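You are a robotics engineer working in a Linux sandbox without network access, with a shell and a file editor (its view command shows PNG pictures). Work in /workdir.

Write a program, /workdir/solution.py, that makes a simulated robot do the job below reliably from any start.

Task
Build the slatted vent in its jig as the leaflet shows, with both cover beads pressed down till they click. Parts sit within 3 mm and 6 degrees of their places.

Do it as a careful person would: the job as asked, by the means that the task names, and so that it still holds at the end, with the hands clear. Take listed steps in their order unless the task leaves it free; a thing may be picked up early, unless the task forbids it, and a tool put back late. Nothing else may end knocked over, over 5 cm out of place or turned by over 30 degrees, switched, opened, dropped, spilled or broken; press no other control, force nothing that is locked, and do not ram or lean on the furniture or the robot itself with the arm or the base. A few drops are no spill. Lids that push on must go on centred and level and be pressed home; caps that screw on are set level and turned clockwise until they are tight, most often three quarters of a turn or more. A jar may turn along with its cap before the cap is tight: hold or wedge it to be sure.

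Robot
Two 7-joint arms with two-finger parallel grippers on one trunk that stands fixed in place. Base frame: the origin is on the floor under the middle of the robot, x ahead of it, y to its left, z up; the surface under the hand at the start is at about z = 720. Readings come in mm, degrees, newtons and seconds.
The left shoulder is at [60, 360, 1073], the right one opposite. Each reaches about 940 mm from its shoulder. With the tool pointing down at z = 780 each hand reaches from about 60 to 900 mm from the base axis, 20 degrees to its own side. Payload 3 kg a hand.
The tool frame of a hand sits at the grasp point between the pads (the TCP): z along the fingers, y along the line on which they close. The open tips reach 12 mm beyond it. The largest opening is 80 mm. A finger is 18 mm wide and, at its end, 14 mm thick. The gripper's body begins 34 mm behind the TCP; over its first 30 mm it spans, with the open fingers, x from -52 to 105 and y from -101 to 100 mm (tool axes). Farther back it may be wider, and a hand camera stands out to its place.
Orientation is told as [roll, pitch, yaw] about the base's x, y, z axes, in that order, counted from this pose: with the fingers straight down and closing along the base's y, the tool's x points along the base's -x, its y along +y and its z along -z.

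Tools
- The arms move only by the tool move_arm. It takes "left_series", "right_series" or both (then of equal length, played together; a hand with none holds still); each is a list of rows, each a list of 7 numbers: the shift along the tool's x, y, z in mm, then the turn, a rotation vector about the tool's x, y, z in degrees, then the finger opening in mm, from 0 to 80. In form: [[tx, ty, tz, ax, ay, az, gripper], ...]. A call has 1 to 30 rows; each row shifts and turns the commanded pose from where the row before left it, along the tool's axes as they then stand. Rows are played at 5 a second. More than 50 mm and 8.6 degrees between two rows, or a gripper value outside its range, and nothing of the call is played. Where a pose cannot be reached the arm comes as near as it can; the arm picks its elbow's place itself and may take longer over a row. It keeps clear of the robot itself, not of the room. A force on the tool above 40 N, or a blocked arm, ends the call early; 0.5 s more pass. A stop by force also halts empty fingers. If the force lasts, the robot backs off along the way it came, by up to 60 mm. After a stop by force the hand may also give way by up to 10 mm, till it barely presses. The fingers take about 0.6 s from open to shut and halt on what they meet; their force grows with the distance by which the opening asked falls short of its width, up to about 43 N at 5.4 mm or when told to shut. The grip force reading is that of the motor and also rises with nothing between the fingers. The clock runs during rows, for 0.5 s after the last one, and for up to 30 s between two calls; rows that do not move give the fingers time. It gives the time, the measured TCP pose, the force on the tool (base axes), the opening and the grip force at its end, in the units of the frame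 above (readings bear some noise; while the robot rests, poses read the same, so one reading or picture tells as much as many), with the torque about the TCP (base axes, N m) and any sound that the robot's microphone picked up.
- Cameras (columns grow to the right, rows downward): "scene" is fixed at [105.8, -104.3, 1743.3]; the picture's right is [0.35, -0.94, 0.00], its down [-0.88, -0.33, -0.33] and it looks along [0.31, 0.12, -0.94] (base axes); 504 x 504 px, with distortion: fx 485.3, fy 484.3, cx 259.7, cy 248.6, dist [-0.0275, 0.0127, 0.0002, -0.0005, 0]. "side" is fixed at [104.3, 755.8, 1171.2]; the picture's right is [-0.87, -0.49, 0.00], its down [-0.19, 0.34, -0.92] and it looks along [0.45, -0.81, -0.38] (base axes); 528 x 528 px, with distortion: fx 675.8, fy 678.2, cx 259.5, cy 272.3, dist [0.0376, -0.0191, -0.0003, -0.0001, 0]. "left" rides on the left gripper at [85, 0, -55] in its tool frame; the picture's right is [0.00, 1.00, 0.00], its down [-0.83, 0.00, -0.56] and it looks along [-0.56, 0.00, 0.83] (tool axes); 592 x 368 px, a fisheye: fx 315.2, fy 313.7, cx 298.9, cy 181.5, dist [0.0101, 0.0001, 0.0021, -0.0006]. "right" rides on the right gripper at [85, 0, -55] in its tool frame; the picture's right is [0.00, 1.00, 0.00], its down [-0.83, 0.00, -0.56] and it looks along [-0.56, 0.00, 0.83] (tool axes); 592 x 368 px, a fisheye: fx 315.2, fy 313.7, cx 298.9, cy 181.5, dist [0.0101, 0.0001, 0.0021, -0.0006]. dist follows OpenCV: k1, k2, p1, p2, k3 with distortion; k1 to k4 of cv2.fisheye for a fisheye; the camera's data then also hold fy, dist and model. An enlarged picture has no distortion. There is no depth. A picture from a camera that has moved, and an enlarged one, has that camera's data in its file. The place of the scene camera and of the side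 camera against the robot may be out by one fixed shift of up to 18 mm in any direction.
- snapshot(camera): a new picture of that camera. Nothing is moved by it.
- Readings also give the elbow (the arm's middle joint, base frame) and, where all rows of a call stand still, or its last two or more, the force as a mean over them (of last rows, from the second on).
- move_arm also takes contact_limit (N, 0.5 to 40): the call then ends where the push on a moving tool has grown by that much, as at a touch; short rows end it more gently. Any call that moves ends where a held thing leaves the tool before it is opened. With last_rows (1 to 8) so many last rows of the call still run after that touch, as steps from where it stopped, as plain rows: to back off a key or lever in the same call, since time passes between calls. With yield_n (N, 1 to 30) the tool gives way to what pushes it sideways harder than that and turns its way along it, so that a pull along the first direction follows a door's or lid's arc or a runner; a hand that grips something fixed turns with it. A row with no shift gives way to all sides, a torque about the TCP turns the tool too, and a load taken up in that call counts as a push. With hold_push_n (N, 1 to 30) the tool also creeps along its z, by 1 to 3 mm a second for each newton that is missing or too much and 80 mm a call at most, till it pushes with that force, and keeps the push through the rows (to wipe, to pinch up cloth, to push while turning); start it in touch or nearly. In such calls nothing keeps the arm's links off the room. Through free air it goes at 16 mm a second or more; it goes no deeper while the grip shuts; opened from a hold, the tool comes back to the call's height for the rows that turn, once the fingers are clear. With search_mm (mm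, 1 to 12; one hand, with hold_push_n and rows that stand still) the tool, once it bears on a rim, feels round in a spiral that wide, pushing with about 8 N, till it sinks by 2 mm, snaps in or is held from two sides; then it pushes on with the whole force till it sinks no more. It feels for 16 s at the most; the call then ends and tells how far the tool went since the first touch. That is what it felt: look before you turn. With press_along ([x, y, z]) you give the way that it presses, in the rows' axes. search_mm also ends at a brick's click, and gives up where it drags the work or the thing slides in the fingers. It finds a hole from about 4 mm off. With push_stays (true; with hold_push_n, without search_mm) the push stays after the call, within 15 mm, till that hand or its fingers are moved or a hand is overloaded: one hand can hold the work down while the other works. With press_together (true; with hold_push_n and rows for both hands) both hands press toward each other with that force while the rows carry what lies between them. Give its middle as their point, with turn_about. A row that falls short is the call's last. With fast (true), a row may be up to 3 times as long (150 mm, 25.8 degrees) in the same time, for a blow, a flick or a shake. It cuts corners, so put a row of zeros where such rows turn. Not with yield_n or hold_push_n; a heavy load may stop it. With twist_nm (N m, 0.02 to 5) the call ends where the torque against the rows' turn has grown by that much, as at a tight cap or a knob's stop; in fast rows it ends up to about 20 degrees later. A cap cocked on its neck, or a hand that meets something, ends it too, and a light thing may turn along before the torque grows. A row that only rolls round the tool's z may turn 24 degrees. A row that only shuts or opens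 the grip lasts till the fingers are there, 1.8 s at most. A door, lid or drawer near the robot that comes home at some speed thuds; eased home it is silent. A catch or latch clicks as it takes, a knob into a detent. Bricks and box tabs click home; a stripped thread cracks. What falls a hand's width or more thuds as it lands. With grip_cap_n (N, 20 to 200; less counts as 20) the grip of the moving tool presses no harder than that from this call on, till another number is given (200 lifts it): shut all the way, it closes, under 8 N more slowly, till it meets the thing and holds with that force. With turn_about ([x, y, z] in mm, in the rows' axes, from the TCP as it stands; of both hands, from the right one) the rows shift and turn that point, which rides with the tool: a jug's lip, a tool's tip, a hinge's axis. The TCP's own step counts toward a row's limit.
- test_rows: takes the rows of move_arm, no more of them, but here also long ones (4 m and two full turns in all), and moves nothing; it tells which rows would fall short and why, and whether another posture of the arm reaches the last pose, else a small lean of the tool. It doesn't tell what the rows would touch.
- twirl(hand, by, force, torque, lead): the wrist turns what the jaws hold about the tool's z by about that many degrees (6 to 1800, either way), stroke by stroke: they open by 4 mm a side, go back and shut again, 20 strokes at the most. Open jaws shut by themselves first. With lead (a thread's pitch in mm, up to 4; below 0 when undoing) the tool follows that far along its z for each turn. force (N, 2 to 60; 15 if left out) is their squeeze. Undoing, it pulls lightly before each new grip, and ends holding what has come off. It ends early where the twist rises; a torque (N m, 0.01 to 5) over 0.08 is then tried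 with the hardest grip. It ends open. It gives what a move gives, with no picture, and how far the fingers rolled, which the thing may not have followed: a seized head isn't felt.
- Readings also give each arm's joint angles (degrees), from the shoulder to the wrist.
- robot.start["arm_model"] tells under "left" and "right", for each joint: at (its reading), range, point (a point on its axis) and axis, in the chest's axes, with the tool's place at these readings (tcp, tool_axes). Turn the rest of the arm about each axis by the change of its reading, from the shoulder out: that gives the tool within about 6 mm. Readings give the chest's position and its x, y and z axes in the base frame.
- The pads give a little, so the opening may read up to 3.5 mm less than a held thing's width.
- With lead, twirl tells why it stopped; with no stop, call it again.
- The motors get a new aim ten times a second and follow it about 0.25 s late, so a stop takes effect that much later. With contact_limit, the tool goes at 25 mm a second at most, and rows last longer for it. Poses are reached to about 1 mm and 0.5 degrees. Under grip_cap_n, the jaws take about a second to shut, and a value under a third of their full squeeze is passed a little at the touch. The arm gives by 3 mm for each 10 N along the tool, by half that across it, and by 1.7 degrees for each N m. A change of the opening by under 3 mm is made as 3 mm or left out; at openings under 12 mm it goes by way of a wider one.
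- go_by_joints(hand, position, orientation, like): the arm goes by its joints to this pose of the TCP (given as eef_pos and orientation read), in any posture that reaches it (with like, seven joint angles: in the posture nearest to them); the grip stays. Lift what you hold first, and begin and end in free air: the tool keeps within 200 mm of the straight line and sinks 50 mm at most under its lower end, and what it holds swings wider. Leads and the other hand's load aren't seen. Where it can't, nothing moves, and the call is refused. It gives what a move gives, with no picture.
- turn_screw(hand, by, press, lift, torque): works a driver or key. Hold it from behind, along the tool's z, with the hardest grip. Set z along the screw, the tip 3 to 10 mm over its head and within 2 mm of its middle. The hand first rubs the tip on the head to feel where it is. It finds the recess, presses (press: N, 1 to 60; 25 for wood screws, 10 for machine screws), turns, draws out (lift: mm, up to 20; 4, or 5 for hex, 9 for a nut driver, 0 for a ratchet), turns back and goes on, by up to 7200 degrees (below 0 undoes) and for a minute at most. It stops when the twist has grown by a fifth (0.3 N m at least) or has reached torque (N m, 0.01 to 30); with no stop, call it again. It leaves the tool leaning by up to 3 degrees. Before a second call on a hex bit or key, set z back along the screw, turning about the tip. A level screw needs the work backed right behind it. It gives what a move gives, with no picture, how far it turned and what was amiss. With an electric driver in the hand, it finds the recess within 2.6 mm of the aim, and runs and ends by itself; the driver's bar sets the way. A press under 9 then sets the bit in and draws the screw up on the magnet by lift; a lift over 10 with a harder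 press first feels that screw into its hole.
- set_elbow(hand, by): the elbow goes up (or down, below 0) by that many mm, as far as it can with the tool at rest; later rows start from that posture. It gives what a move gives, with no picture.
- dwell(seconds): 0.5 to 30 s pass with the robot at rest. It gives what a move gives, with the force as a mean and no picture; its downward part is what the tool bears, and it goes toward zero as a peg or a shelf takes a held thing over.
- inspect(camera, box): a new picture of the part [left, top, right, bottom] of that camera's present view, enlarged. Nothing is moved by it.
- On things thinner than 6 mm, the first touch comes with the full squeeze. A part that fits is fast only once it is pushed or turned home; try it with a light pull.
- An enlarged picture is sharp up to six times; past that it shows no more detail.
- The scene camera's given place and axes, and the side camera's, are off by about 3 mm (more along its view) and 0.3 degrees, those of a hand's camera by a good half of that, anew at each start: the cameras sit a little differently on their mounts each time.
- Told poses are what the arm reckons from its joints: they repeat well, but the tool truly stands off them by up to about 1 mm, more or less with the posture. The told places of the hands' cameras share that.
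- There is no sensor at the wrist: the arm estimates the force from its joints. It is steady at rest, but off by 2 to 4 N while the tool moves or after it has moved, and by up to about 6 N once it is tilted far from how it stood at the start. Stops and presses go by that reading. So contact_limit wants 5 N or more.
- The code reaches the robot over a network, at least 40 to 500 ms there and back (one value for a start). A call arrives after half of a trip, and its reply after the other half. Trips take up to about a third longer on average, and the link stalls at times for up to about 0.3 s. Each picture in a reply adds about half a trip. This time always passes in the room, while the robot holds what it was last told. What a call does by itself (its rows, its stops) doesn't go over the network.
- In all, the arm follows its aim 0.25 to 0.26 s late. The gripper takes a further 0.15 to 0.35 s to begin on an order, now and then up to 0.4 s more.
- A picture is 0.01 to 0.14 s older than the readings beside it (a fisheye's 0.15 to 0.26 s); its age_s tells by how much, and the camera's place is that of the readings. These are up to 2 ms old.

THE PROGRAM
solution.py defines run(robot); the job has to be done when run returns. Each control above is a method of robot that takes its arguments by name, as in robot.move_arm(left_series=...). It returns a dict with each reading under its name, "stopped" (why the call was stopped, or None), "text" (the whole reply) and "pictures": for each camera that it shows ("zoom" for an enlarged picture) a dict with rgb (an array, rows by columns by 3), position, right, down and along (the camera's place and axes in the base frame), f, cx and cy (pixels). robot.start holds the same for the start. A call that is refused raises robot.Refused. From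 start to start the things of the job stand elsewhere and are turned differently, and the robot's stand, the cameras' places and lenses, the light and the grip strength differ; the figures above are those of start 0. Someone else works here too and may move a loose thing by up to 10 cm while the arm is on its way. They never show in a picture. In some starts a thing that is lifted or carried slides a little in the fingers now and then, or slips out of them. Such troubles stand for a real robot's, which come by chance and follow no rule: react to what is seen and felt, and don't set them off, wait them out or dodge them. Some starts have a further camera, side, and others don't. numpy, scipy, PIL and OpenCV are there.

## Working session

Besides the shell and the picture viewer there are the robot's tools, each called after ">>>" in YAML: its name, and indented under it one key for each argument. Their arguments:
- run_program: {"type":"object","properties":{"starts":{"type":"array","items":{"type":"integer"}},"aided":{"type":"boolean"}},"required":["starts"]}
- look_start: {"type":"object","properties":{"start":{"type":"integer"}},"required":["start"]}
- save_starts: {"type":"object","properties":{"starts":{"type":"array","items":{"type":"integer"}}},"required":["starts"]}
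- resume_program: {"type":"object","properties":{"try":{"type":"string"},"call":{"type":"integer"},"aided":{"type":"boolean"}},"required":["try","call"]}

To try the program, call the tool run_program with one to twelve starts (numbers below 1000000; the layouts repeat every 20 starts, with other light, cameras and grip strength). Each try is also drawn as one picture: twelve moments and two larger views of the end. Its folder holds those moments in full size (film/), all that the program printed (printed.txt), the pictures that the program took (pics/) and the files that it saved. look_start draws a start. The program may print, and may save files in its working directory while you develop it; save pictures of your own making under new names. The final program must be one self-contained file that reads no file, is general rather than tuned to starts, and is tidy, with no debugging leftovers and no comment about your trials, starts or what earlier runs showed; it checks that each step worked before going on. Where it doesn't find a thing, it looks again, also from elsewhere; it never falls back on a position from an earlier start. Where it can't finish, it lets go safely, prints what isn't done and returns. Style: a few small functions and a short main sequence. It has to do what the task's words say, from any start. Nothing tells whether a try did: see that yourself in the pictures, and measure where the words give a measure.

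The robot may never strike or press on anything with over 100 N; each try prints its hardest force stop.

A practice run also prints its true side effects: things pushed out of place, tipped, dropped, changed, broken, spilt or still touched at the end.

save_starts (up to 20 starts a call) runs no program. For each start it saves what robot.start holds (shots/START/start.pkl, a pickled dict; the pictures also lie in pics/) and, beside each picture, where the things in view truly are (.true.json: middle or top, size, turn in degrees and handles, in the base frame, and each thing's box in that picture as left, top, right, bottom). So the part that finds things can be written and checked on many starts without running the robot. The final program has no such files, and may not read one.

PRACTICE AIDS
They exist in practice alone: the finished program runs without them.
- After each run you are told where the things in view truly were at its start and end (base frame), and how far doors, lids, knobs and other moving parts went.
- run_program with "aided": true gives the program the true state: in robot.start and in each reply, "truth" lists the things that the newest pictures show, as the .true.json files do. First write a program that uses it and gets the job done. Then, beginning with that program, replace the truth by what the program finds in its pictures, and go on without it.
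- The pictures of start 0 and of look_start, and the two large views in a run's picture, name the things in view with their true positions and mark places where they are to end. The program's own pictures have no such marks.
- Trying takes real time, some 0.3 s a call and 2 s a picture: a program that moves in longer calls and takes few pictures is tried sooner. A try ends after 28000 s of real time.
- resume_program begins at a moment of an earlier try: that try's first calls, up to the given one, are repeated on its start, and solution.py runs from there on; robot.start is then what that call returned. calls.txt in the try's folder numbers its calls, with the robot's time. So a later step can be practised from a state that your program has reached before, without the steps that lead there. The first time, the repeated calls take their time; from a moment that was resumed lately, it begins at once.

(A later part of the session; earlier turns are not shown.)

View /workdir/dev/scenes0.png

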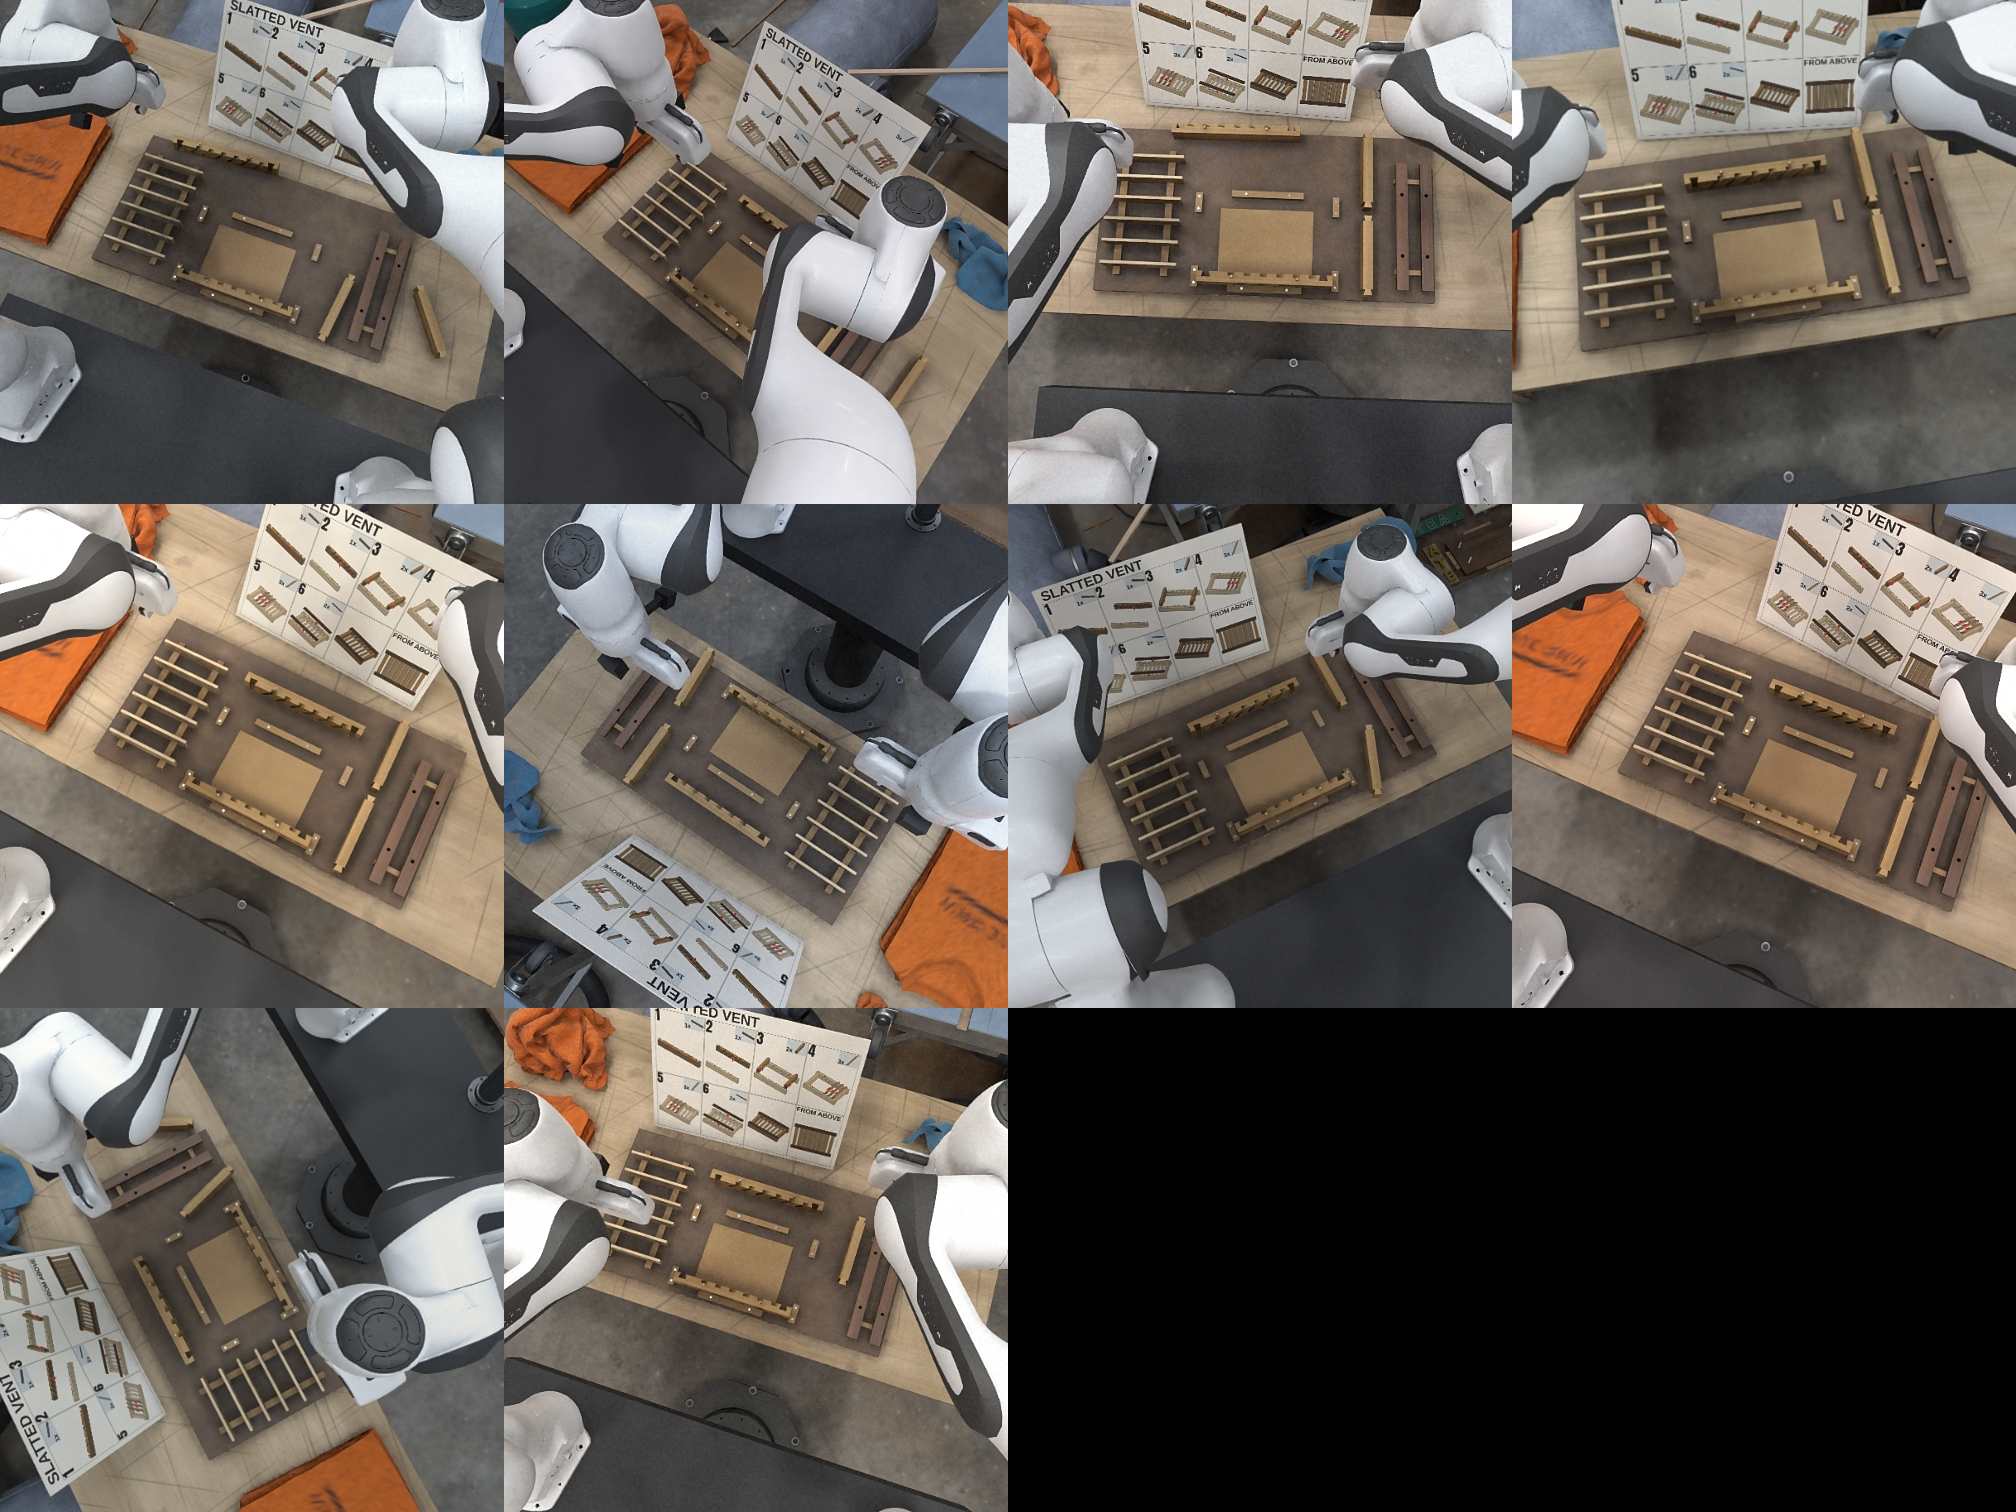

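View /workdir/dev/scenes1.png

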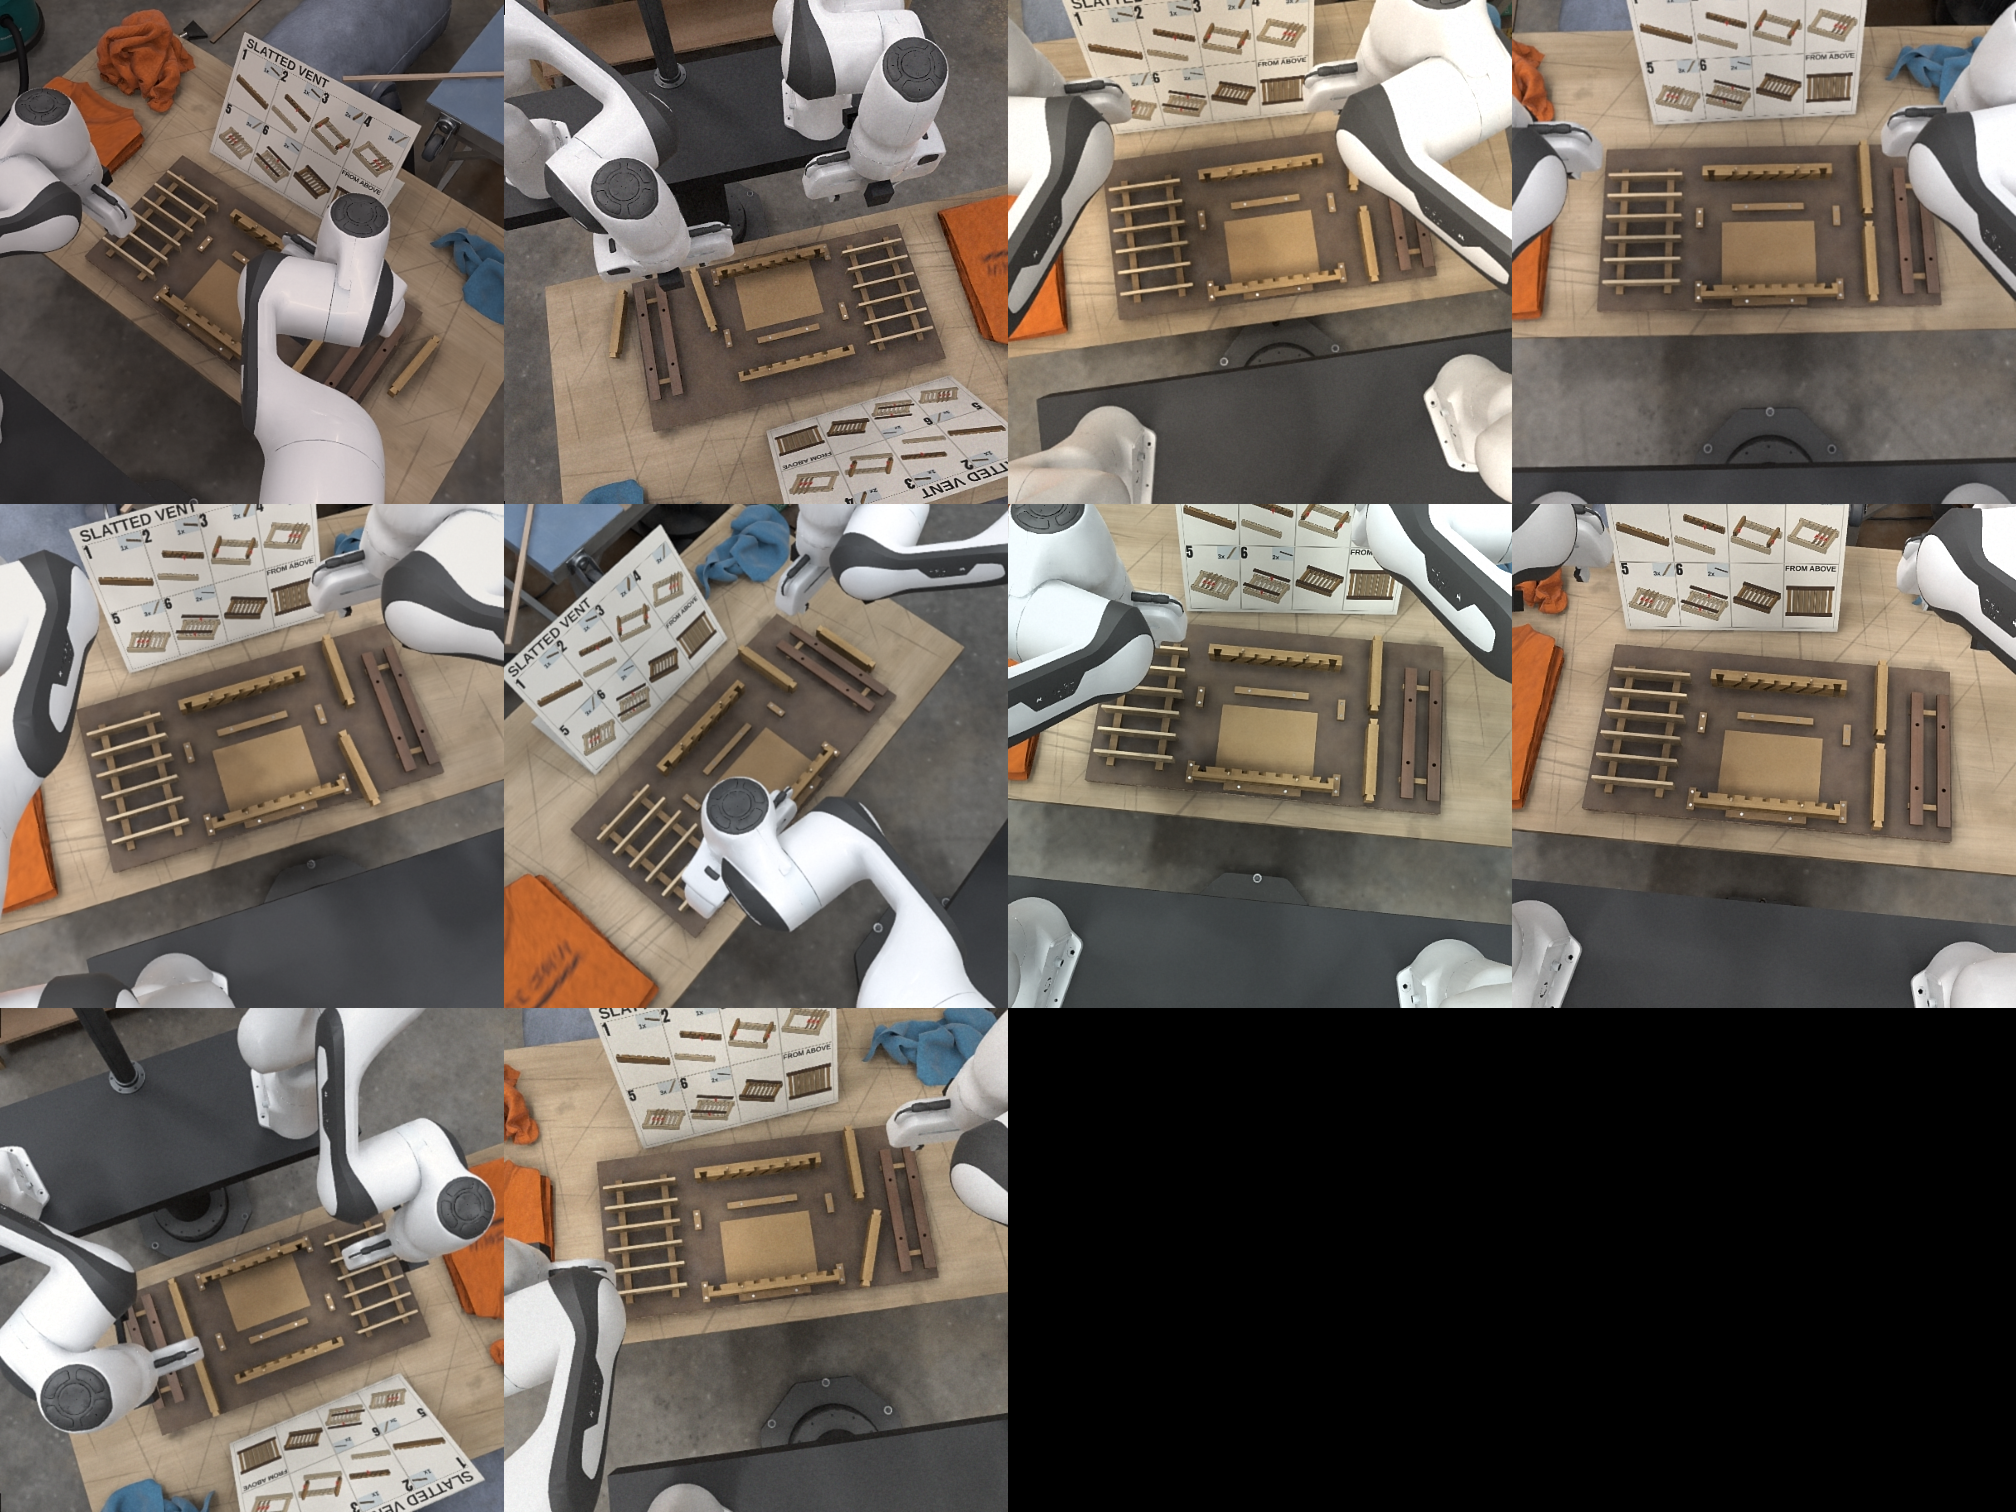

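```bash
cd /workdir; cat > dev/base.py <<'E'
import numpy as np, cv2, pickle
from scipy.spatial.transform import Rotation as Rot
R0 = np.diag([-1.0, 1.0, -1.0])
def rot_of(o): return Rot.from_euler('xyz', o, degrees=True).as_matrix() @ R0
class Arm:
    def __init__(s, robot, hand):
        s.robot, s.hand = robot, hand
        s.take(robot.start); s.p, s.R = s.mp.copy(), s.mR.copy(); s.g = min(80, s.w)
    def take(s, r):
        s.r = r
        s.mp = np.array(r[s.hand+'_eef_pos'], float); s.mR = rot_of(r[s.hand+'_orientation']); s.w = r[s.hand+'_gripper_width']
        s.f = np.array(r[s.hand+'_ft_force'])
    def rows(s, p, R, g, step=45, astep=8):
        d = np.array(p, float) - s.p; rv = Rot.from_matrix(s.R.T @ R).as_rotvec()
        n = int(max(1, np.ceil(np.linalg.norm(d)/step), np.ceil(np.degrees(np.linalg.norm(rv))/astep)))
        rows = []
        for i in range(n):
            rows.append([*(s.R.T @ d / n), *np.degrees(rv/n), g]); s.R = s.R @ Rot.from_rotvec(rv/n).as_matrix()
        s.p = np.array(p, float); s.g = g
        return [[float(v) for v in r] for r in rows]
    def go(s, p, o=None, g=None, step=45, still=0, **kw):
        R = s.R if o is None else rot_of(o)
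        rows = s.rows(p, R, s.g if g is None else g, step) + [[0,0,0,0,0,0,s.g]]*still
        for i in range(0, len(rows), 30):
            r = s.robot.move_arm(**{s.hand+'_series': rows[i:i+30]}, **kw); s.take(r)
            if r['stopped']:
                print('stopped', r['stopped']); s.p, s.R = s.mp.copy(), s.mR.copy(); break
        return r
def save(name, pic):
    cv2.imwrite(name+'.png', pic['rgb'][:, :, ::-1]); pickle.dump(pic, open(name+'.pkl', 'wb'))
E
cat dev/base.py > solution.py; cat >> solution.py <<'E'
import time
def run(robot):
    L, R = Arm(robot,'left'), Arm(robot,'right')
    t=time.time()
    r=R.go([560,-100,1000],[0,0,0]); print(r['text']); print(list(r['pictures']), time.time()-t)
    r=R.go([610,40,1000],[0,-20,0],g=80); print(r['text'])
    r=robot.snapshot(camera='right'); print(r['text']); save('a',r['pictures']['right'])
    t=time.time()
    r=robot.inspect(camera='right',box=[100,0,500,368]); print(r['text'], time.time()-t); save('b',r['pictures']['zoom'])
    print({k:(v if k!='rgb' else v.shape) for k,v in r['pictures']['zoom'].items()})
    r=robot.inspect(camera='right',box=[200,50,300,150]); save('c',r['pictures']['zoom'])
    print({k:(v if k!='rgb' else v.shape) for k,v in r['pictures']['zoom'].items()})
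    r=robot.inspect(camera='right',box=[200,50,400,150]); save('d',r['pictures']['zoom'])
    print({k:(v if k!='rgb' else v.shape) for k,v in r['pictures']['zoom'].items()})
    r=robot.inspect(camera='right',box=[0,0,592,368]); save('e',r['pictures']['zoom'])
    print({k:(v if k!='rgb' else v.shape) for k,v in r['pictures']['zoom'].items()})
    R.go([500,-400,1050],[0,0,0])
    for i,b in enumerate([[235,0,345,110],[310,20,420,130],[225,70,335,180],[310,100,420,210]]):
        r=robot.inspect(camera='scene',box=b); save(f's{i}',r['pictures']['zoom'])
    print({k:(v if k!='rgb' else v.shape) for k,v in r['pictures']['zoom'].items()})
E
```

```text
(no output)
```

>>> run_program:
  starts: [4]

```text
start 4: the program ran to its end; ended at 7 s after 12 calls; force stops 0; side effects: none; picture: runs/002_start4/film.png
truly, at the start (base frame, mm): far vent stile middle [610.0, 40.0, 759.0], turned -90.0 degrees; dovetailed rail middle [427.0, -150.0, 755.0], turned -90.0 degrees; dovetailed rail middle [593.0, -150.0, 755.0], turned -90.0 degrees; vent slat middle [395.0, 275.0, 754.0], turned 0.0 degrees; vent slat middle [437.0, 275.0, 754.0], turned 0.0 degrees; vent slat middle [479.0, 275.0, 754.0], turned 0.0 degrees; vent slat middle [521.0, 275.0, 754.0], turned 0.0 degrees; vent slat middle [563.0, 275.0, 754.0], turned 0.0 degrees; vent slat middle [605.0, 275.0, 754.0], turned 0.0 degrees; walnut cover bead middle [490.0, -218.0, 753.0], turned 0.0 degrees; walnut cover bead middle [490.0, -265.0, 753.0], turned 0.0 degrees; vent leaflet middle [824.0, 45.0, 853.0], turned -94.0 degrees; folded orange t-shirt middle [520.0, 611.0, 749.0], turned -89.0 degrees; buffing cloth middle [848.0, -364.0, 739.0], its own corners [[828.0,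 -212.0, 729.0], [837.0, -374.0, 721.0], [895.0, -473.0, 721.0], [774.0, -336.0, 721.0]], 27% lying open; folded orange t-shirt middle [526.0, 603.0, 729.0], turned -91.0 degrees; vent kit board middle [510.0, 40.0, 734.0], turned -90.0 degrees
truly, at the end (base frame, mm): far vent stile middle [610.0, 40.0, 759.0], turned -90.0 degrees; dovetailed rail middle [427.0, -150.0, 755.0], turned -90.0 degrees; dovetailed rail middle [593.0, -150.0, 755.0], turned -90.0 degrees; vent slat middle [395.0, 275.0, 754.0], turned 0.0 degrees; vent slat middle [437.0, 275.0, 754.0], turned 0.0 degrees; vent slat middle [479.0, 275.0, 754.0], turned 0.0 degrees; vent slat middle [521.0, 275.0, 754.0], turned 0.0 degrees; vent slat middle [563.0, 275.0, 754.0], turned 0.0 degrees; vent slat middle [605.0, 275.0, 754.0], turned 0.0 degrees; walnut cover bead middle [490.0, -218.0, 753.0], turned 0.0 degrees; walnut cover bead middle [490.0, -265.0, 753.0], turned 0.0 degrees; folded orange t-shirt middle [520.0, 611.0, 749.0], turned -89.0 degrees; folded orange t-shirt middle [526.0, 603.0, 729.0], turned -91.0 degrees; vent kit board middle [510.0, 40.0, 734.0], turned -90.0 degrees; near vent stile middle [375.0, 40.0, 759.0], turned -90.0 degrees
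3, 1.3]
right_ft_torque: [0.04, -0.15, 0.08]
right_gripper_width: 80.0
right_gripper_force: 0.1
right_joint angles: [18.3, 7.2, 9.6, 120.6, -1.6, 52.3, 28.7]
right_elbow: [170.0, -308.9, 1376.0]
right joints allow a turn about the tool's z of: [90.0, -240.0]
chest position: [-0.2, 0.2, 1072.9]
chest axes: [[1.0, 0.0, 0.0001], [0.0, 1.0, -0.0001], [-0.0001, 0.0001, 1.0]]
[] 0.8800458908081055
time: 2.9
left_eef_pos: [530.7, 326.8, 1047.0]
left_orientation: [0.0, 0.0, -0.1]
left_ft_force: [1.5, -0.5, -1.3]
left_ft_torque: [0.23, 0.27, 0.07]
left_gripper_width: 80.0
left_gripper_force: 0.0
left_joint angles: [0.5, -11.3, 3.4, 135.1, 0.8, 56.3, 3.3]
left_elbow: [79.1, 354.9, 1398.9]
right_eef_pos: [610.8, 40.2, 1000.5]
right_orientation: [-0.2, -19.9, -0.1]
right_ft_force: [-0.4, 0.5, 1.6]
right_ft_torque: [-0.05, -0.09, 0.06]
right_gripper_width: 80.0
right_gripper_force: 0.1
right_joint angles: [30.3, 20.3, 8.2, 106.5, -23.9, 39.8, 54.4]
right_elbow: [215.0, -256.1, 1341.1]
right joints allow a turn about the tool's z of: [70.0, -280.0]
chest position: [-0.1, -0.1, 1072.9]
chest axes: [[1.0, 0.0, 0.0], [0.0, 1.0, 0.0002], [0.0, -0.0002, 1.0]]
taken
1.10 times; it has an f, cx and cy of its own 0.8463215827941895
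{'position': array([ 511.4,   40.7, 1023.5]), 'right': array([ 0.0011,  1.    , -0.0033]), 'down': array([0.5855, 0.002 , 0.8107]), 'along': array([ 0.8107, -0.0028, -0.5855]), 'f': 347.5, 'cx': 293.5, 'cy': 290.9, 'age_s': 0.177, 'rgb': (592, 592, 3)}
{'position': array([ 511.6,   40.5, 1023.4]), 'right': array([ 0.001 ,  1.    , -0.0031]), 'down': array([0.5852, 0.0019, 0.8108]), 'along': array([ 0.8108, -0.0027, -0.5852]), 'f': 1644.0, 'cx': 576.4, 'cy': 757.1, 'age_s': 0.184, 'rgb': (592, 592, 3)}
{'position': array([ 511.4,   40.5, 1023.4]), 'right': array([ 0.0014,  1.    , -0.0028]), 'down': array([0.5852, 0.0015, 0.8109]), 'along': array([ 0.8109, -0.0028, -0.5852]), 'f': 848.3, 'cx': 292.4, 'cy': 534.2, 'age_s': 0.17, 'rgb': (592, 592, 3)}
{'position': array([ 511.4,   40.5, 1023.4]), 'right': array([ 0.0013,  1.    , -0.0029]), 'down': array([0.5852, 0.0015, 0.8109]), 'along': array([ 0.8109, -0.0028, -0.5852]), 'f': 180.3, 'cx': 302.0, 'cy': 292.2, 'age_s': 0.177, 'rgb': (592, 592, 3)}
{'position': array([ 228.6,  -54.4, 1732.8]), 'right': array([ 0.4574, -0.8893,  0.    ]), 'down': array([-0.8539, -0.4392, -0.2792]), 'along': array([ 0.2483,  0.1277, -0.9602]), 'f': 2416.3, 'cx': -228.7, 'cy': 680.0, 'age_s': 0.082, 'rgb': (504, 504, 3)}
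```

```bash
cd /workdir/runs/002_start4; ls . pics; cat calls.txt; head -30 printed.txt; python3 -c "
from PIL import Image
W=Image.new('RGB',(504*3,504*2+100))
for i,n in enumerate(['s0','s1','s2','s3']): W.paste(Image.open(n+'.png'),((i%2)*504,(i//2)*504))
W.paste(Image.open('b.png').resize((504,504)),(1008,0))
W.paste(Image.open('c.png').resize((504,504)),(1008,504))
W.save('/workdir/dev/v.png')"
```

```text
.:
a.pkl
a.png
b.pkl
b.png
c.pkl
c.png
calls.txt
d.pkl
d.png
e.pkl
e.png
film
film.png
pics
printed.txt
s0.pkl
s0.png
s1.pkl
s1.png
s2.pkl
s2.png
s3.pkl
s3.png
solution.py

pics:
000_left.json
000_left.png
000_right.json
000_right.png
000_scene.json
000_scene.png
000_side.json
000_side.png
003_right.json
003_right.png
004_zoom.json
004_zoom.png
005_zoom.json
005_zoom.png
006_zoom.json
006_zoom.png
007_zoom.json
007_zoom.png
010_zoom.json
010_zoom.png
011_zoom.json
011_zoom.png
012_zoom.json
012_zoom.png
013_zoom.json
013_zoom.png
1 1.5 s move_arm
2 2.9 s move_arm
3 3.0 s snapshot
4 3.1 s inspect
5 3.2 s inspect
6 3.4 s inspect
7 3.5 s inspect
8 6.3 s move_arm
9 6.4 s inspect
10 6.5 s inspect
11 6.7 s inspect
12 6.8 s inspect
time: 1.5
left_eef_pos: [530.6, 327.1, 1046.9]
left_orientation: [0.0, 0.0, -0.1]
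left_ft_force: [0.7, 0.0, -0.2]
left_ft_torque: [0.03, 0.1, 0.01]
left_gripper_width: 80.0
left_gripper_force: 0.1
left_joint angles: [0.5, -11.3, 3.4, 135.1, 0.8, 56.3, 3.3]
left_elbow: [79.1, 354.9, 1398.9]
right_eef_pos: [559.2, -99.0, 1000.1]
right_orientation: [0.0, -0.1, 0.0]
right_ft_force: [0.4, -0.3, 1.3]
right_ft_torque: [0.04, -0.15, 0.08]
right_gripper_width: 80.0
right_gripper_force: 0.1
right_joint angles: [18.3, 7.2, 9.6, 120.6, -1.6, 52.3, 28.7]
right_elbow: [170.0, -308.9, 1376.0]
right joints allow a turn about the tool's z of: [90.0, -240.0]
chest position: [-0.2, 0.2, 1072.9]
chest axes: [[1.0, 0.0, 0.0001], [0.0, 1.0, -0.0001], [-0.0001, 0.0001, 1.0]]
[] 0.8800458908081055
time: 2.9
left_eef_pos: [530.7, 326.8, 1047.0]
left_orientation: [0.0, 0.0, -0.1]
left_ft_force: [1.5, -0.5, -1.3]
left_ft_torque: [0.23, 0.27, 0.07]
left_gripper_width: 80.0
left_gripper_force: 0.0
left_joint angles: [0.5, -11.3, 3.4, 135.1, 0.8, 56.3, 3.3]
left_elbow: [79.1, 354.9, 1398.9]
```

View /workdir/dev/v.png

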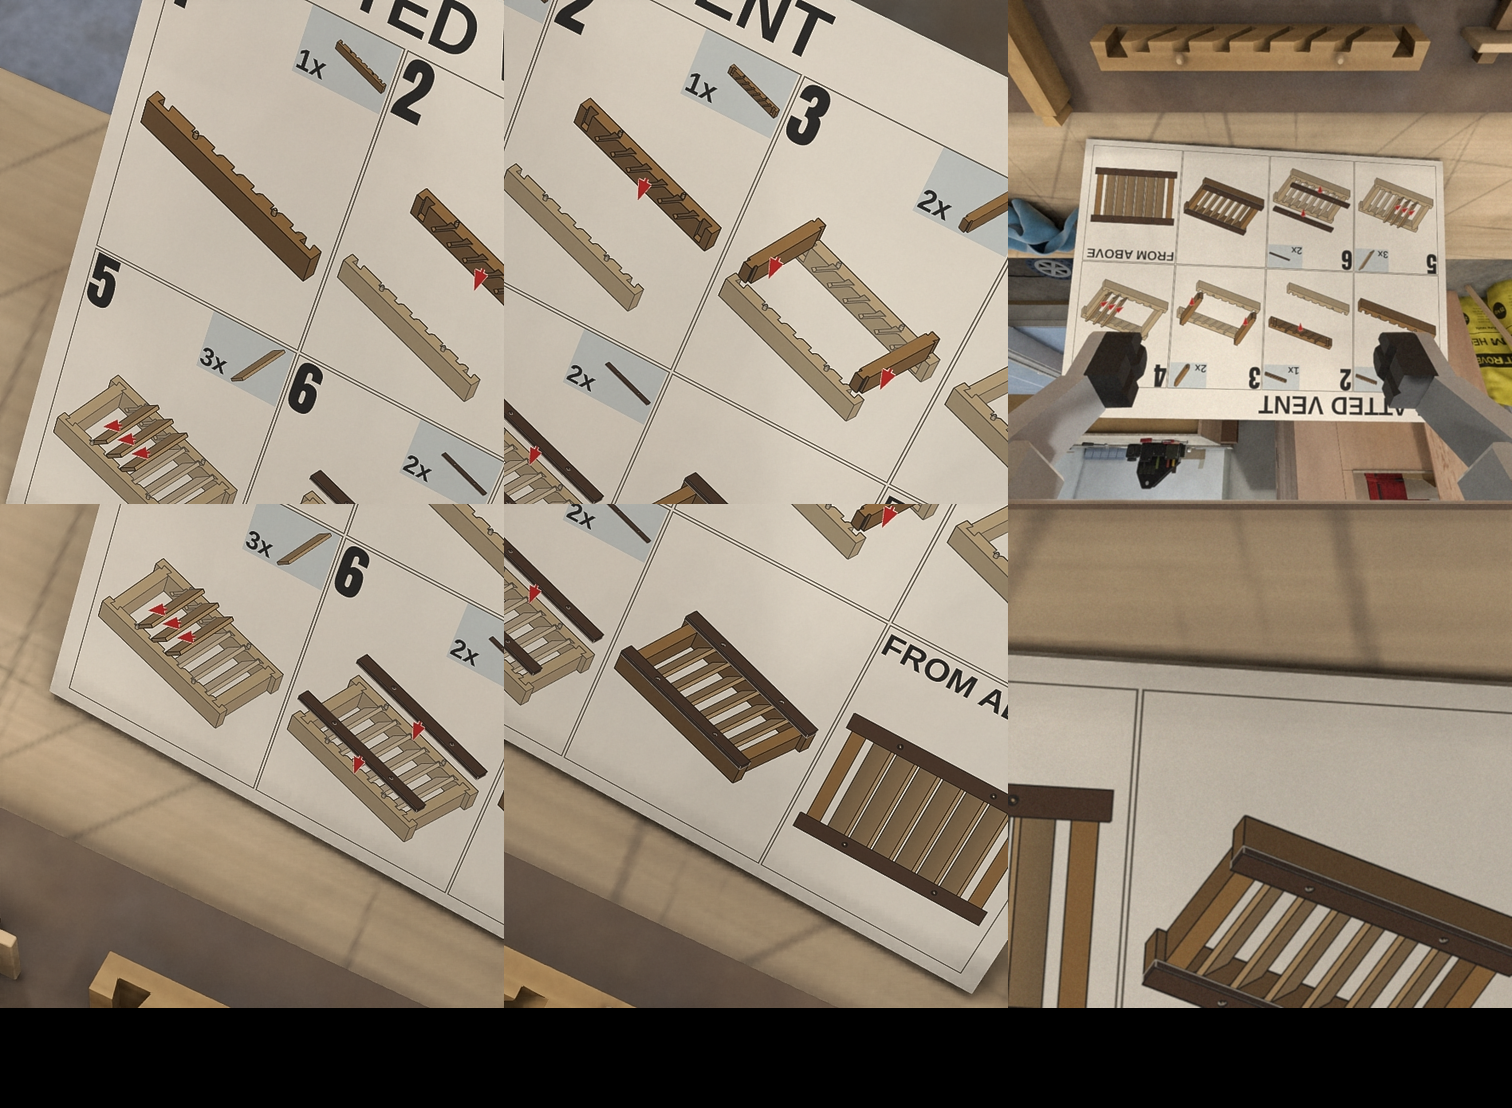

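```bash
cd /workdir; cat >> dev/base.py <<'E'
def cam_in_tool(robot, hand):
    s = robot.start; c = s['pictures'][hand]; R = rot_of(s[hand+'_orientation'])
    return R.T @ (c['position'] - np.array(s[hand+'_eef_pos'])), R.T @ np.stack([c['right'], c['down'], c['along']], 1)
def fish(c, v):
    r = np.hypot(v[0], v[1]); th = np.arctan2(r, v[2]); k = c['dist']
    d = th*(1+k[0]*th**2+k[1]*th**4+k[2]*th**6+k[3]*th**8)
    return np.array([c['cx']+c['f']*d*v[0]/max(r,1e-9), c['cy']+c['fy']*d*v[1]/max(r,1e-9)])
def zoom(a, P, size, name):
    t, C = cam_in_tool(a.robot, a.hand); c = a.robot.start['pictures'][a.hand]
    v = (a.mR @ C).T @ (np.array(P) - a.mp - a.mR @ t); u = fish(c, v); h = size/2/np.linalg.norm(v)*c['f']
    box = [max(0,u[0]-h), max(0,u[1]-h), min(592,u[0]+h), min(368,u[1]+h)]
    r = a.robot.inspect(camera=a.hand, box=[float(b) for b in box]); p = r['pictures']['zoom']
    p['tcp']=r[a.hand+'_eef_pos']; p['ori']=r[a.hand+'_orientation']
    save(name, p); return p
def view(a, P, o, dist, up=15):
    t, C = cam_in_tool(a.robot, a.hand); R = rot_of(o)
    d = R @ C @ np.array([0, -np.sin(np.radians(up)), np.cos(np.radians(up))])
    p = np.array(P) - d*dist - R @ t
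    r = a.go(p, o, still=2); print('view', P, o, np.round(p), a.mp, r[a.hand+'_orientation'], r[a.hand+'_joint angles'])
E
cat dev/base.py > solution.py; cat >> solution.py <<'E'
def run(robot):
    L, R = Arm(robot,'left'), Arm(robot,'right')
    print(robot.start.get('truth'))
    B=np.array([510,40,0.])
    L.go([450,500,1050],[0,0,0])
    far=B+[100,0,760]
    for j,(o,d) in enumerate([([0,-15,0],230),([0,19,0],220)]):
        view(R,far,o,d)
        zoom(R,far,280,f'far{j}')
        for i,y in enumerate([-85,0,85]): zoom(R,far+[0,y,0],100,f'far{j}_{i}')
    view(R,B+[-50,0,745],[0,19,0],330); zoom(R,B+[-50,0,745],330,'jig')
    view(R,B+[20,0,745],[0,19,0],220)
    for i,y in enumerate([-100,0,100]): zoom(R,B+[20,y,745],110,f'jig_{i}')
    view(R,B+[-135,0,760],[0,19,0],220)
    for i,y in enumerate([-100,0,100]): zoom(R,B+[-135,y,760],110,f'near_{i}')
    view(R,B+[0,-190,760],[0,19,0],220); zoom(R,B+[0,-190,760],80,'rail0'); zoom(R,B+[0,-250,760],280,'rail1')
    view(R,B+[0,-190,760],[0,0,0],220); zoom(R,B+[0,-190,760],80,'rail2')
    view(R,B+[0,-280,760],[0,19,0],220); zoom(R,B+[40,-280,760],100,'bead0'); zoom(R,B+[-70,-280,760],100,'bead1')
    view(R,B+[0,-190,760],[0,-15,-90],220); zoom(R,B+[0,-190,760],80,'rail3'); zoom(R,B+[0,-230,760],300,'rail4')
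    view(R,B+[-20,-300,760],[0,-15,90],200); zoom(R,B+[40,-300,760],100,'bead2'); zoom(R,B+[-20,-300,760],280,'bead3')
    R.go([450,-450,1050],[0,0,0])
    view(L,B+[0,235,760],[0,19,0],280); zoom(L,B+[0,235,760],260,'slat0'); zoom(L,B+[11,290,760],80,'slat1')
    view(L,B+[0,300,760],[0,-20,-90],200); zoom(L,B+[0,300,760],260,'slat2'); zoom(L,B+[11,300,755],70,'slat3')
    view(L,B+[0,235,760],[0,-20,0],260); zoom(L,B+[-115,235,760],170,'slat4')
E
```

```text
(no output)
```

>>> run_program:
  starts: [4]
  aided: true

```text
start 4: the program crashed; ended at 5 s after 3 calls; force stops 0; side effects: none; picture: runs/003_start4/film.png
truly, at the start (base frame, mm): far vent stile middle [610.0, 40.0, 759.0], turned -90.0 degrees; dovetailed rail middle [427.0, -150.0, 755.0], turned -90.0 degrees; dovetailed rail middle [593.0, -150.0, 755.0], turned -90.0 degrees; vent slat middle [395.0, 275.0, 754.0], turned 0.0 degrees; vent slat middle [437.0, 275.0, 754.0], turned 0.0 degrees; vent slat middle [479.0, 275.0, 754.0], turned 0.0 degrees; vent slat middle [521.0, 275.0, 754.0], turned 0.0 degrees; vent slat middle [563.0, 275.0, 754.0], turned 0.0 degrees; vent slat middle [605.0, 275.0, 754.0], turned 0.0 degrees; walnut cover bead middle [490.0, -218.0, 753.0], turned 0.0 degrees; walnut cover bead middle [490.0, -265.0, 753.0], turned 0.0 degrees; vent leaflet middle [824.0, 45.0, 853.0], turned -94.0 degrees; folded orange t-shirt middle [520.0, 611.0, 749.0], turned -89.0 degrees; buffing cloth middle [848.0, -364.0, 739.0], its own corners [[828.0, -212.0, 729.0], [837.0, -374.0, 721.0], [895.0, -473.0, 721.0], [774.0, -336.0, 721.0]], 27% lying open; folded orange t-shirt middle [526.0, 603.0, 729.0], turned -91.0 degrees; vent kit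 board middle [510.0, 40.0, 734.0], turned -90.0 degrees
truly, at the end (base frame, mm): far vent stile middle [610.0, 40.0, 759.0], turned -90.0 degrees; dovetailed rail middle [427.0, -150.0, 755.0], turned -90.0 degrees; dovetailed rail middle [593.0, -150.0, 755.0], turned -90.0 degrees; vent slat middle [395.0, 275.0, 754.0], turned 0.0 degrees; vent slat middle [437.0, 275.0, 754.0], turned 0.0 degrees; vent slat middle [479.0, 275.0, 754.0], turned 0.0 degrees; vent slat middle [521.0, 275.0, 754.0], turned 0.0 degrees; vent slat middle [563.0, 275.0, 754.0], turned 0.0 degrees; vent slat middle [605.0, 275.0, 754.0], turned 0.0 degrees; walnut cover bead middle [490.0, -218.0, 753.0], turned 0.0 degrees; walnut cover bead middle [490.0, -265.0, 753.0], turned 0.0 degrees; vent kit board middle [510.0, 40.0, 734.0], turned -90.0 degrees; near vent stile middle [375.0, 40.0, 759.0], turned -90.0 degrees; vent leaflet middle [824.0, 45.0, 853.0], turned -94.0 degrees; folded orange t-shirt middle [520.0, 611.0, 749.0], turned -89.0 degrees; folded orange t-shirt middle [526.0, 603.0, 729.0], turned -91.0 degrees
5.0, 754.0], 'size': [6.0, 143.0, 35.0], 'yaw': 0.0, 'tilt': 0, 'foot_top_z': [737.0, 772.0]}, {'name': 'vent slat', 'centre': [479.0, 275.0, 754.0], 'size': [6.0, 143.0, 35.0], 'yaw': 0.0, 'tilt': 0, 'foot_top_z': [737.0, 772.0]}, {'name': 'vent slat', 'centre': [521.0, 275.0, 754.0], 'size': [6.0, 143.0, 35.0], 'yaw': 0.0, 'tilt': 0, 'foot_top_z': [737.0, 772.0]}, {'name': 'vent slat', 'centre': [563.0, 275.0, 754.0], 'size': [6.0, 143.0, 35.0], 'yaw': 0.0, 'tilt': 0, 'foot_top_z': [737.0, 772.0]}, {'name': 'vent slat', 'centre': [605.0, 275.0, 754.0], 'size': [6.0, 143.0, 35.0], 'yaw': 0.0, 'tilt': 0, 'foot_top_z': [737.0, 772.0]}, {'name': 'walnut cover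 bead', 'centre': [490.0, -218.0, 753.0], 'size': [250.0, 22.0, 9.0], 'yaw': 0.0, 'tilt': 0, 'foot_top_z': [749.0, 758.0]}, {'name': 'walnut cover bead', 'centre': [490.0, -265.0, 753.0], 'size': [250.0, 22.0, 9.0], 'yaw': 0.0, 'tilt': 0, 'foot_top_z': [749.0, 758.0]}, {'name': 'vent leaflet', 'centre': [824.0, 45.0, 853.0], 'size': [420.0, 193.0, 265.0], 'yaw': -94.0, 'tilt': 0, 'foot_top_z': [720.0, 985.0]}, {'name': 'folded orange t-shirt', 'centre': [520.0, 611.0, 749.0], 'size': [286.0, 372.0, 20.0], 'yaw': -89.0, 'tilt': 0, 'foot_top_z': [740.0, 759.0]}, {'name': 'buffing cloth', 'centre': [848.0, -364.0, 739.0], 'corners': [[913.0, -501.0, 728.0], [887.0, -249.0, 752.0], [828.0, -212.0, 729.0], [817.0, -505.0, 726.0]], 'top_z': 787.0, 'own_corners': [[828.0, -212.0, 729.0], [837.0, -374.0, 721.0], [895.0, -473.0, 721.0], [774.0, -336.0, 721.0]], 'lies_open': 0.27}, {'name': 'folded orange t-shirt', 'centre': [526.0, 603.0, 729.0], 'size': [286.0, 372.0, 20.0], 'yaw': -91.0, 'tilt': 0, 'foot_top_z': [716.0, 742.0]}, {'name': 'vent kit board', 'centre': [510.0, 40.0, 734.0], 'size': [650.0, 330.0, 29.0], 'yaw': -90.0, 'tilt': 0, 'foot_top_z': [720.0, 749.0]}]
view [610.  40. 760.] [0, -15, 0] [577.  41. 918.] [577.5  41.3 918.9] [-0.1, -15.0, 0.0] [33.1, 24.4, 6.0, 112.1, -21.6, 33.6, 55.3]
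Traceback (most recent call last):
  File "solution.py", line 58, in run
    zoom(R,far,280,f'far{j}')
    ~~~~^^^^^^^^^^^^^^^^^^^^^
  File "solution.py", line 43, in zoom
    p['tcp']=r[a.hand+'_eef_pos']; p['ori']=r[a.hand+'_orientation']
             ~^^^^^^^^^^^^^^^^^^^
KeyError: 'right_eef_pos'
```

```bash
cd /workdir; sed -i "s/p\['tcp'\]=r\[a.hand+'_eef_pos'\]; p\['ori'\]=r\[a.hand+'_orientation'\]/p['tcp']=a.mp; p['R']=a.mR/" dev/base.py solution.py; sed -i "/print(robot.start.get('truth'))/d" solution.py
```

```text
(no output)
```

>>> run_program:
  starts: [4]
  aided: true

```text
start 4: the program ran to its end; ended at 37 s after 44 calls; force stops 0; side effects: none; picture: runs/004_start4/film.png
truly, at the start (base frame, mm): far vent stile middle [610.0, 40.0, 759.0], turned -90.0 degrees; dovetailed rail middle [427.0, -150.0, 755.0], turned -90.0 degrees; dovetailed rail middle [593.0, -150.0, 755.0], turned -90.0 degrees; vent slat middle [395.0, 275.0, 754.0], turned 0.0 degrees; vent slat middle [437.0, 275.0, 754.0], turned 0.0 degrees; vent slat middle [479.0, 275.0, 754.0], turned 0.0 degrees; vent slat middle [521.0, 275.0, 754.0], turned 0.0 degrees; vent slat middle [563.0, 275.0, 754.0], turned 0.0 degrees; vent slat middle [605.0, 275.0, 754.0], turned 0.0 degrees; walnut cover bead middle [490.0, -218.0, 753.0], turned 0.0 degrees; walnut cover bead middle [490.0, -265.0, 753.0], turned 0.0 degrees; vent leaflet middle [824.0, 45.0, 853.0], turned -94.0 degrees; folded orange t-shirt middle [520.0, 611.0, 749.0], turned -89.0 degrees; buffing cloth middle [848.0, -364.0, 739.0], its own corners [[828.0, -212.0, 729.0], [837.0, -374.0, 721.0], [895.0, -473.0, 721.0], [774.0, -336.0, 721.0]], 27% lying open; folded orange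 t-shirt middle [526.0, 603.0, 729.0], turned -91.0 degrees; vent kit board middle [510.0, 40.0, 734.0], turned -90.0 degrees
truly, at the end (base frame, mm): far vent stile middle [610.0, 40.0, 759.0], turned -90.0 degrees; dovetailed rail middle [427.0, -150.0, 755.0], turned -90.0 degrees; dovetailed rail middle [593.0, -150.0, 755.0], turned -90.0 degrees; vent slat middle [395.0, 275.0, 754.0], turned 0.0 degrees; vent slat middle [437.0, 275.0, 754.0], turned 0.0 degrees; vent slat middle [479.0, 275.0, 754.0], turned 0.0 degrees; vent slat middle [521.0, 275.0, 754.0], turned 0.0 degrees; vent slat middle [563.0, 275.0, 754.0], turned 0.0 degrees; vent slat middle [605.0, 275.0, 754.0], turned 0.0 degrees; walnut cover bead middle [490.0, -218.0, 753.0], turned 0.0 degrees; walnut cover bead middle [490.0, -265.0, 753.0], turned 0.0 degrees; vent kit board middle [510.0, 40.0, 734.0], turned -90.0 degrees; near vent stile middle [375.0, 40.0, 759.0], turned -90.0 degrees; folded orange t-shirt middle [520.0, 611.0, 749.0], turned -89.0 degrees; vent leaflet middle [824.0, 45.0, 853.0], turned -94.0 degrees; folded orange t-shirt middle [526.0, 603.0, 729.0], turned -91.0 degrees
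view [610.  40. 760.] [0, -15, 0] [577.  41. 918.] [577.7  41.5 918.6] [-0.1, -14.9, 0.0] [33.0, 24.5, 6.1, 111.9, -21.6, 33.8, 55.2]
view [610.  40. 760.] [0, 19, 0] [672.  41. 900.] [671.6  40.9 899.8] [-0.2, 19.0, -0.1] [24.1, 59.9, 13.5, 49.2, -1.6, 87.9, 32.9]
view [460.  40. 745.] [0, 19, 0] [521.  41. 995.] [520.5  41.  994.6] [-0.1, 18.9, -0.1] [22.2, 24.7, 18.1, 95.5, 4.5, 75.7, 38.1]
view [530.  40. 745.] [0, 19, 0] [592.  41. 885.] [591.4  40.6 885.3] [-0.2, 19.0, -0.1] [22.9, 42.8, 15.0, 82.5, 0.7, 71.4, 35.1]
view [375.  40. 760.] [0, 19, 0] [437.  41. 900.] [436.2  40.9 899.7] [-0.2, 19.0, -0.1] [24.3, 21.8, 20.0, 115.8, 6.6, 57.6, 39.6]
view [ 510. -150.  760.] [0, 19, 0] [ 572. -149.  900.] [ 570.9 -149.5  899.6] [-0.1, 19.0, -0.1] [10.4, 23.4, 10.9, 111.3, 2.6, 63.5, 19.6]
view [ 510. -150.  760.] [0, 0, 0] [ 523. -149.  912.] [ 522.3 -149.4  912.4] [0.3, 0.0, -0.2] [13.2, 7.5, 11.2, 135.5, -1.9, 37.0, 26.0]
view [ 510. -240.  760.] [0, 19, 0] [ 572. -239.  900.] [ 571.  -239.6  899.5] [0.2, 18.8, 0.2] [5.4, 19.3, 7.0, 117.2, 2.0, 62.0, 10.9]
view [ 510. -150.  760.] [0, -15, -90] [ 511. -123.  910.] [ 510.1 -122.5  909.9] [-0.2, -15.0, -89.9] [86.5, 19.4, -55.8, 129.4, 4.3, 47.6, 117.9]
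view [ 490. -260.  760.] [0, -15, 90] [ 489. -276.  894.] [ 504.  -170.   905.7] [-0.1, -15.2, -144.4] [99.2, 98.9, -99.3, 122.0, 79.2, 110.4, 118.7]
view [510. 275. 760.] [0, 19, 0] [571. 276. 960.] [570.9 274.7 960.3] [0.1, 19.0, 0.0] [4.0, 13.0, 4.8, 116.2, 1.8, 69.7, 7.9]
view [510. 340. 760.] [0, -20, -90] [510. 368. 892.] [510.  367.5 891.9] [0.1, -19.9, -89.8] [-9.5, 3.6, 4.4, 144.3, 32.6, 38.5, -121.8]
view [510. 275. 760.] [0, -20, 0] [444. 275. 939.] [443.7 274.8 938.6] [0.2, -20.2, 0.2] [-19.7, -21.5, 42.8, 167.1, 32.0, 11.9, -6.8]
```

```bash
cd /workdir; cat > dev/mont.py <<'E'
import sys
from PIL import Image, ImageDraw
def mont(files, out, cols=3, size=592):
    rows=(len(files)+cols-1)//cols
    ims=[Image.open(f).convert('RGB') for f in files]
    ims=[im.resize((size,int(im.size[1]*size/im.size[0])),Image.LANCZOS) for im in ims]
    h=max(im.size[1] for im in ims)
    W=Image.new('RGB',(size*cols,h*rows))
    for i,(f,im) in enumerate(zip(files,ims)):
        ImageDraw.Draw(im).text((3,3),f.split('/')[-1],fill=(255,255,0)); W.paste(im,((i%cols)*size,(i//cols)*h))
    W.save(out)
if __name__=='__main__':
    a=sys.argv[1:]; cols=3; size=592; out='/workdir/dev/v.png'
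    while a[0].startswith('-'):
        if a[0]=='-c': cols=int(a[1])
        if a[0]=='-s': size=int(a[1])
        if a[0]=='-o': out='/workdir/dev/'+a[1]
        a=a[2:]
    mont(a,out,cols,size)
E
cd runs/004_start4; python3 ../../dev/mont.py far0_0.png far0_1.png far0_2.png far1_0.png far1_1.png far1_2.png; python3 ../../dev/mont.py -o v2.png jig_0.png jig_1.png jig_2.png near_0.png near_1.png near_2.png;  python3 ../../dev/mont.py -o v3.png rail0.png rail2.png rail3.png rail4.png bead0.png bead1.png; python3 ../../dev/mont.py -o v4.png slat0.png slat1.png slat2.png slat3.png slat4.png jig.png
```

```text
(no output)
```

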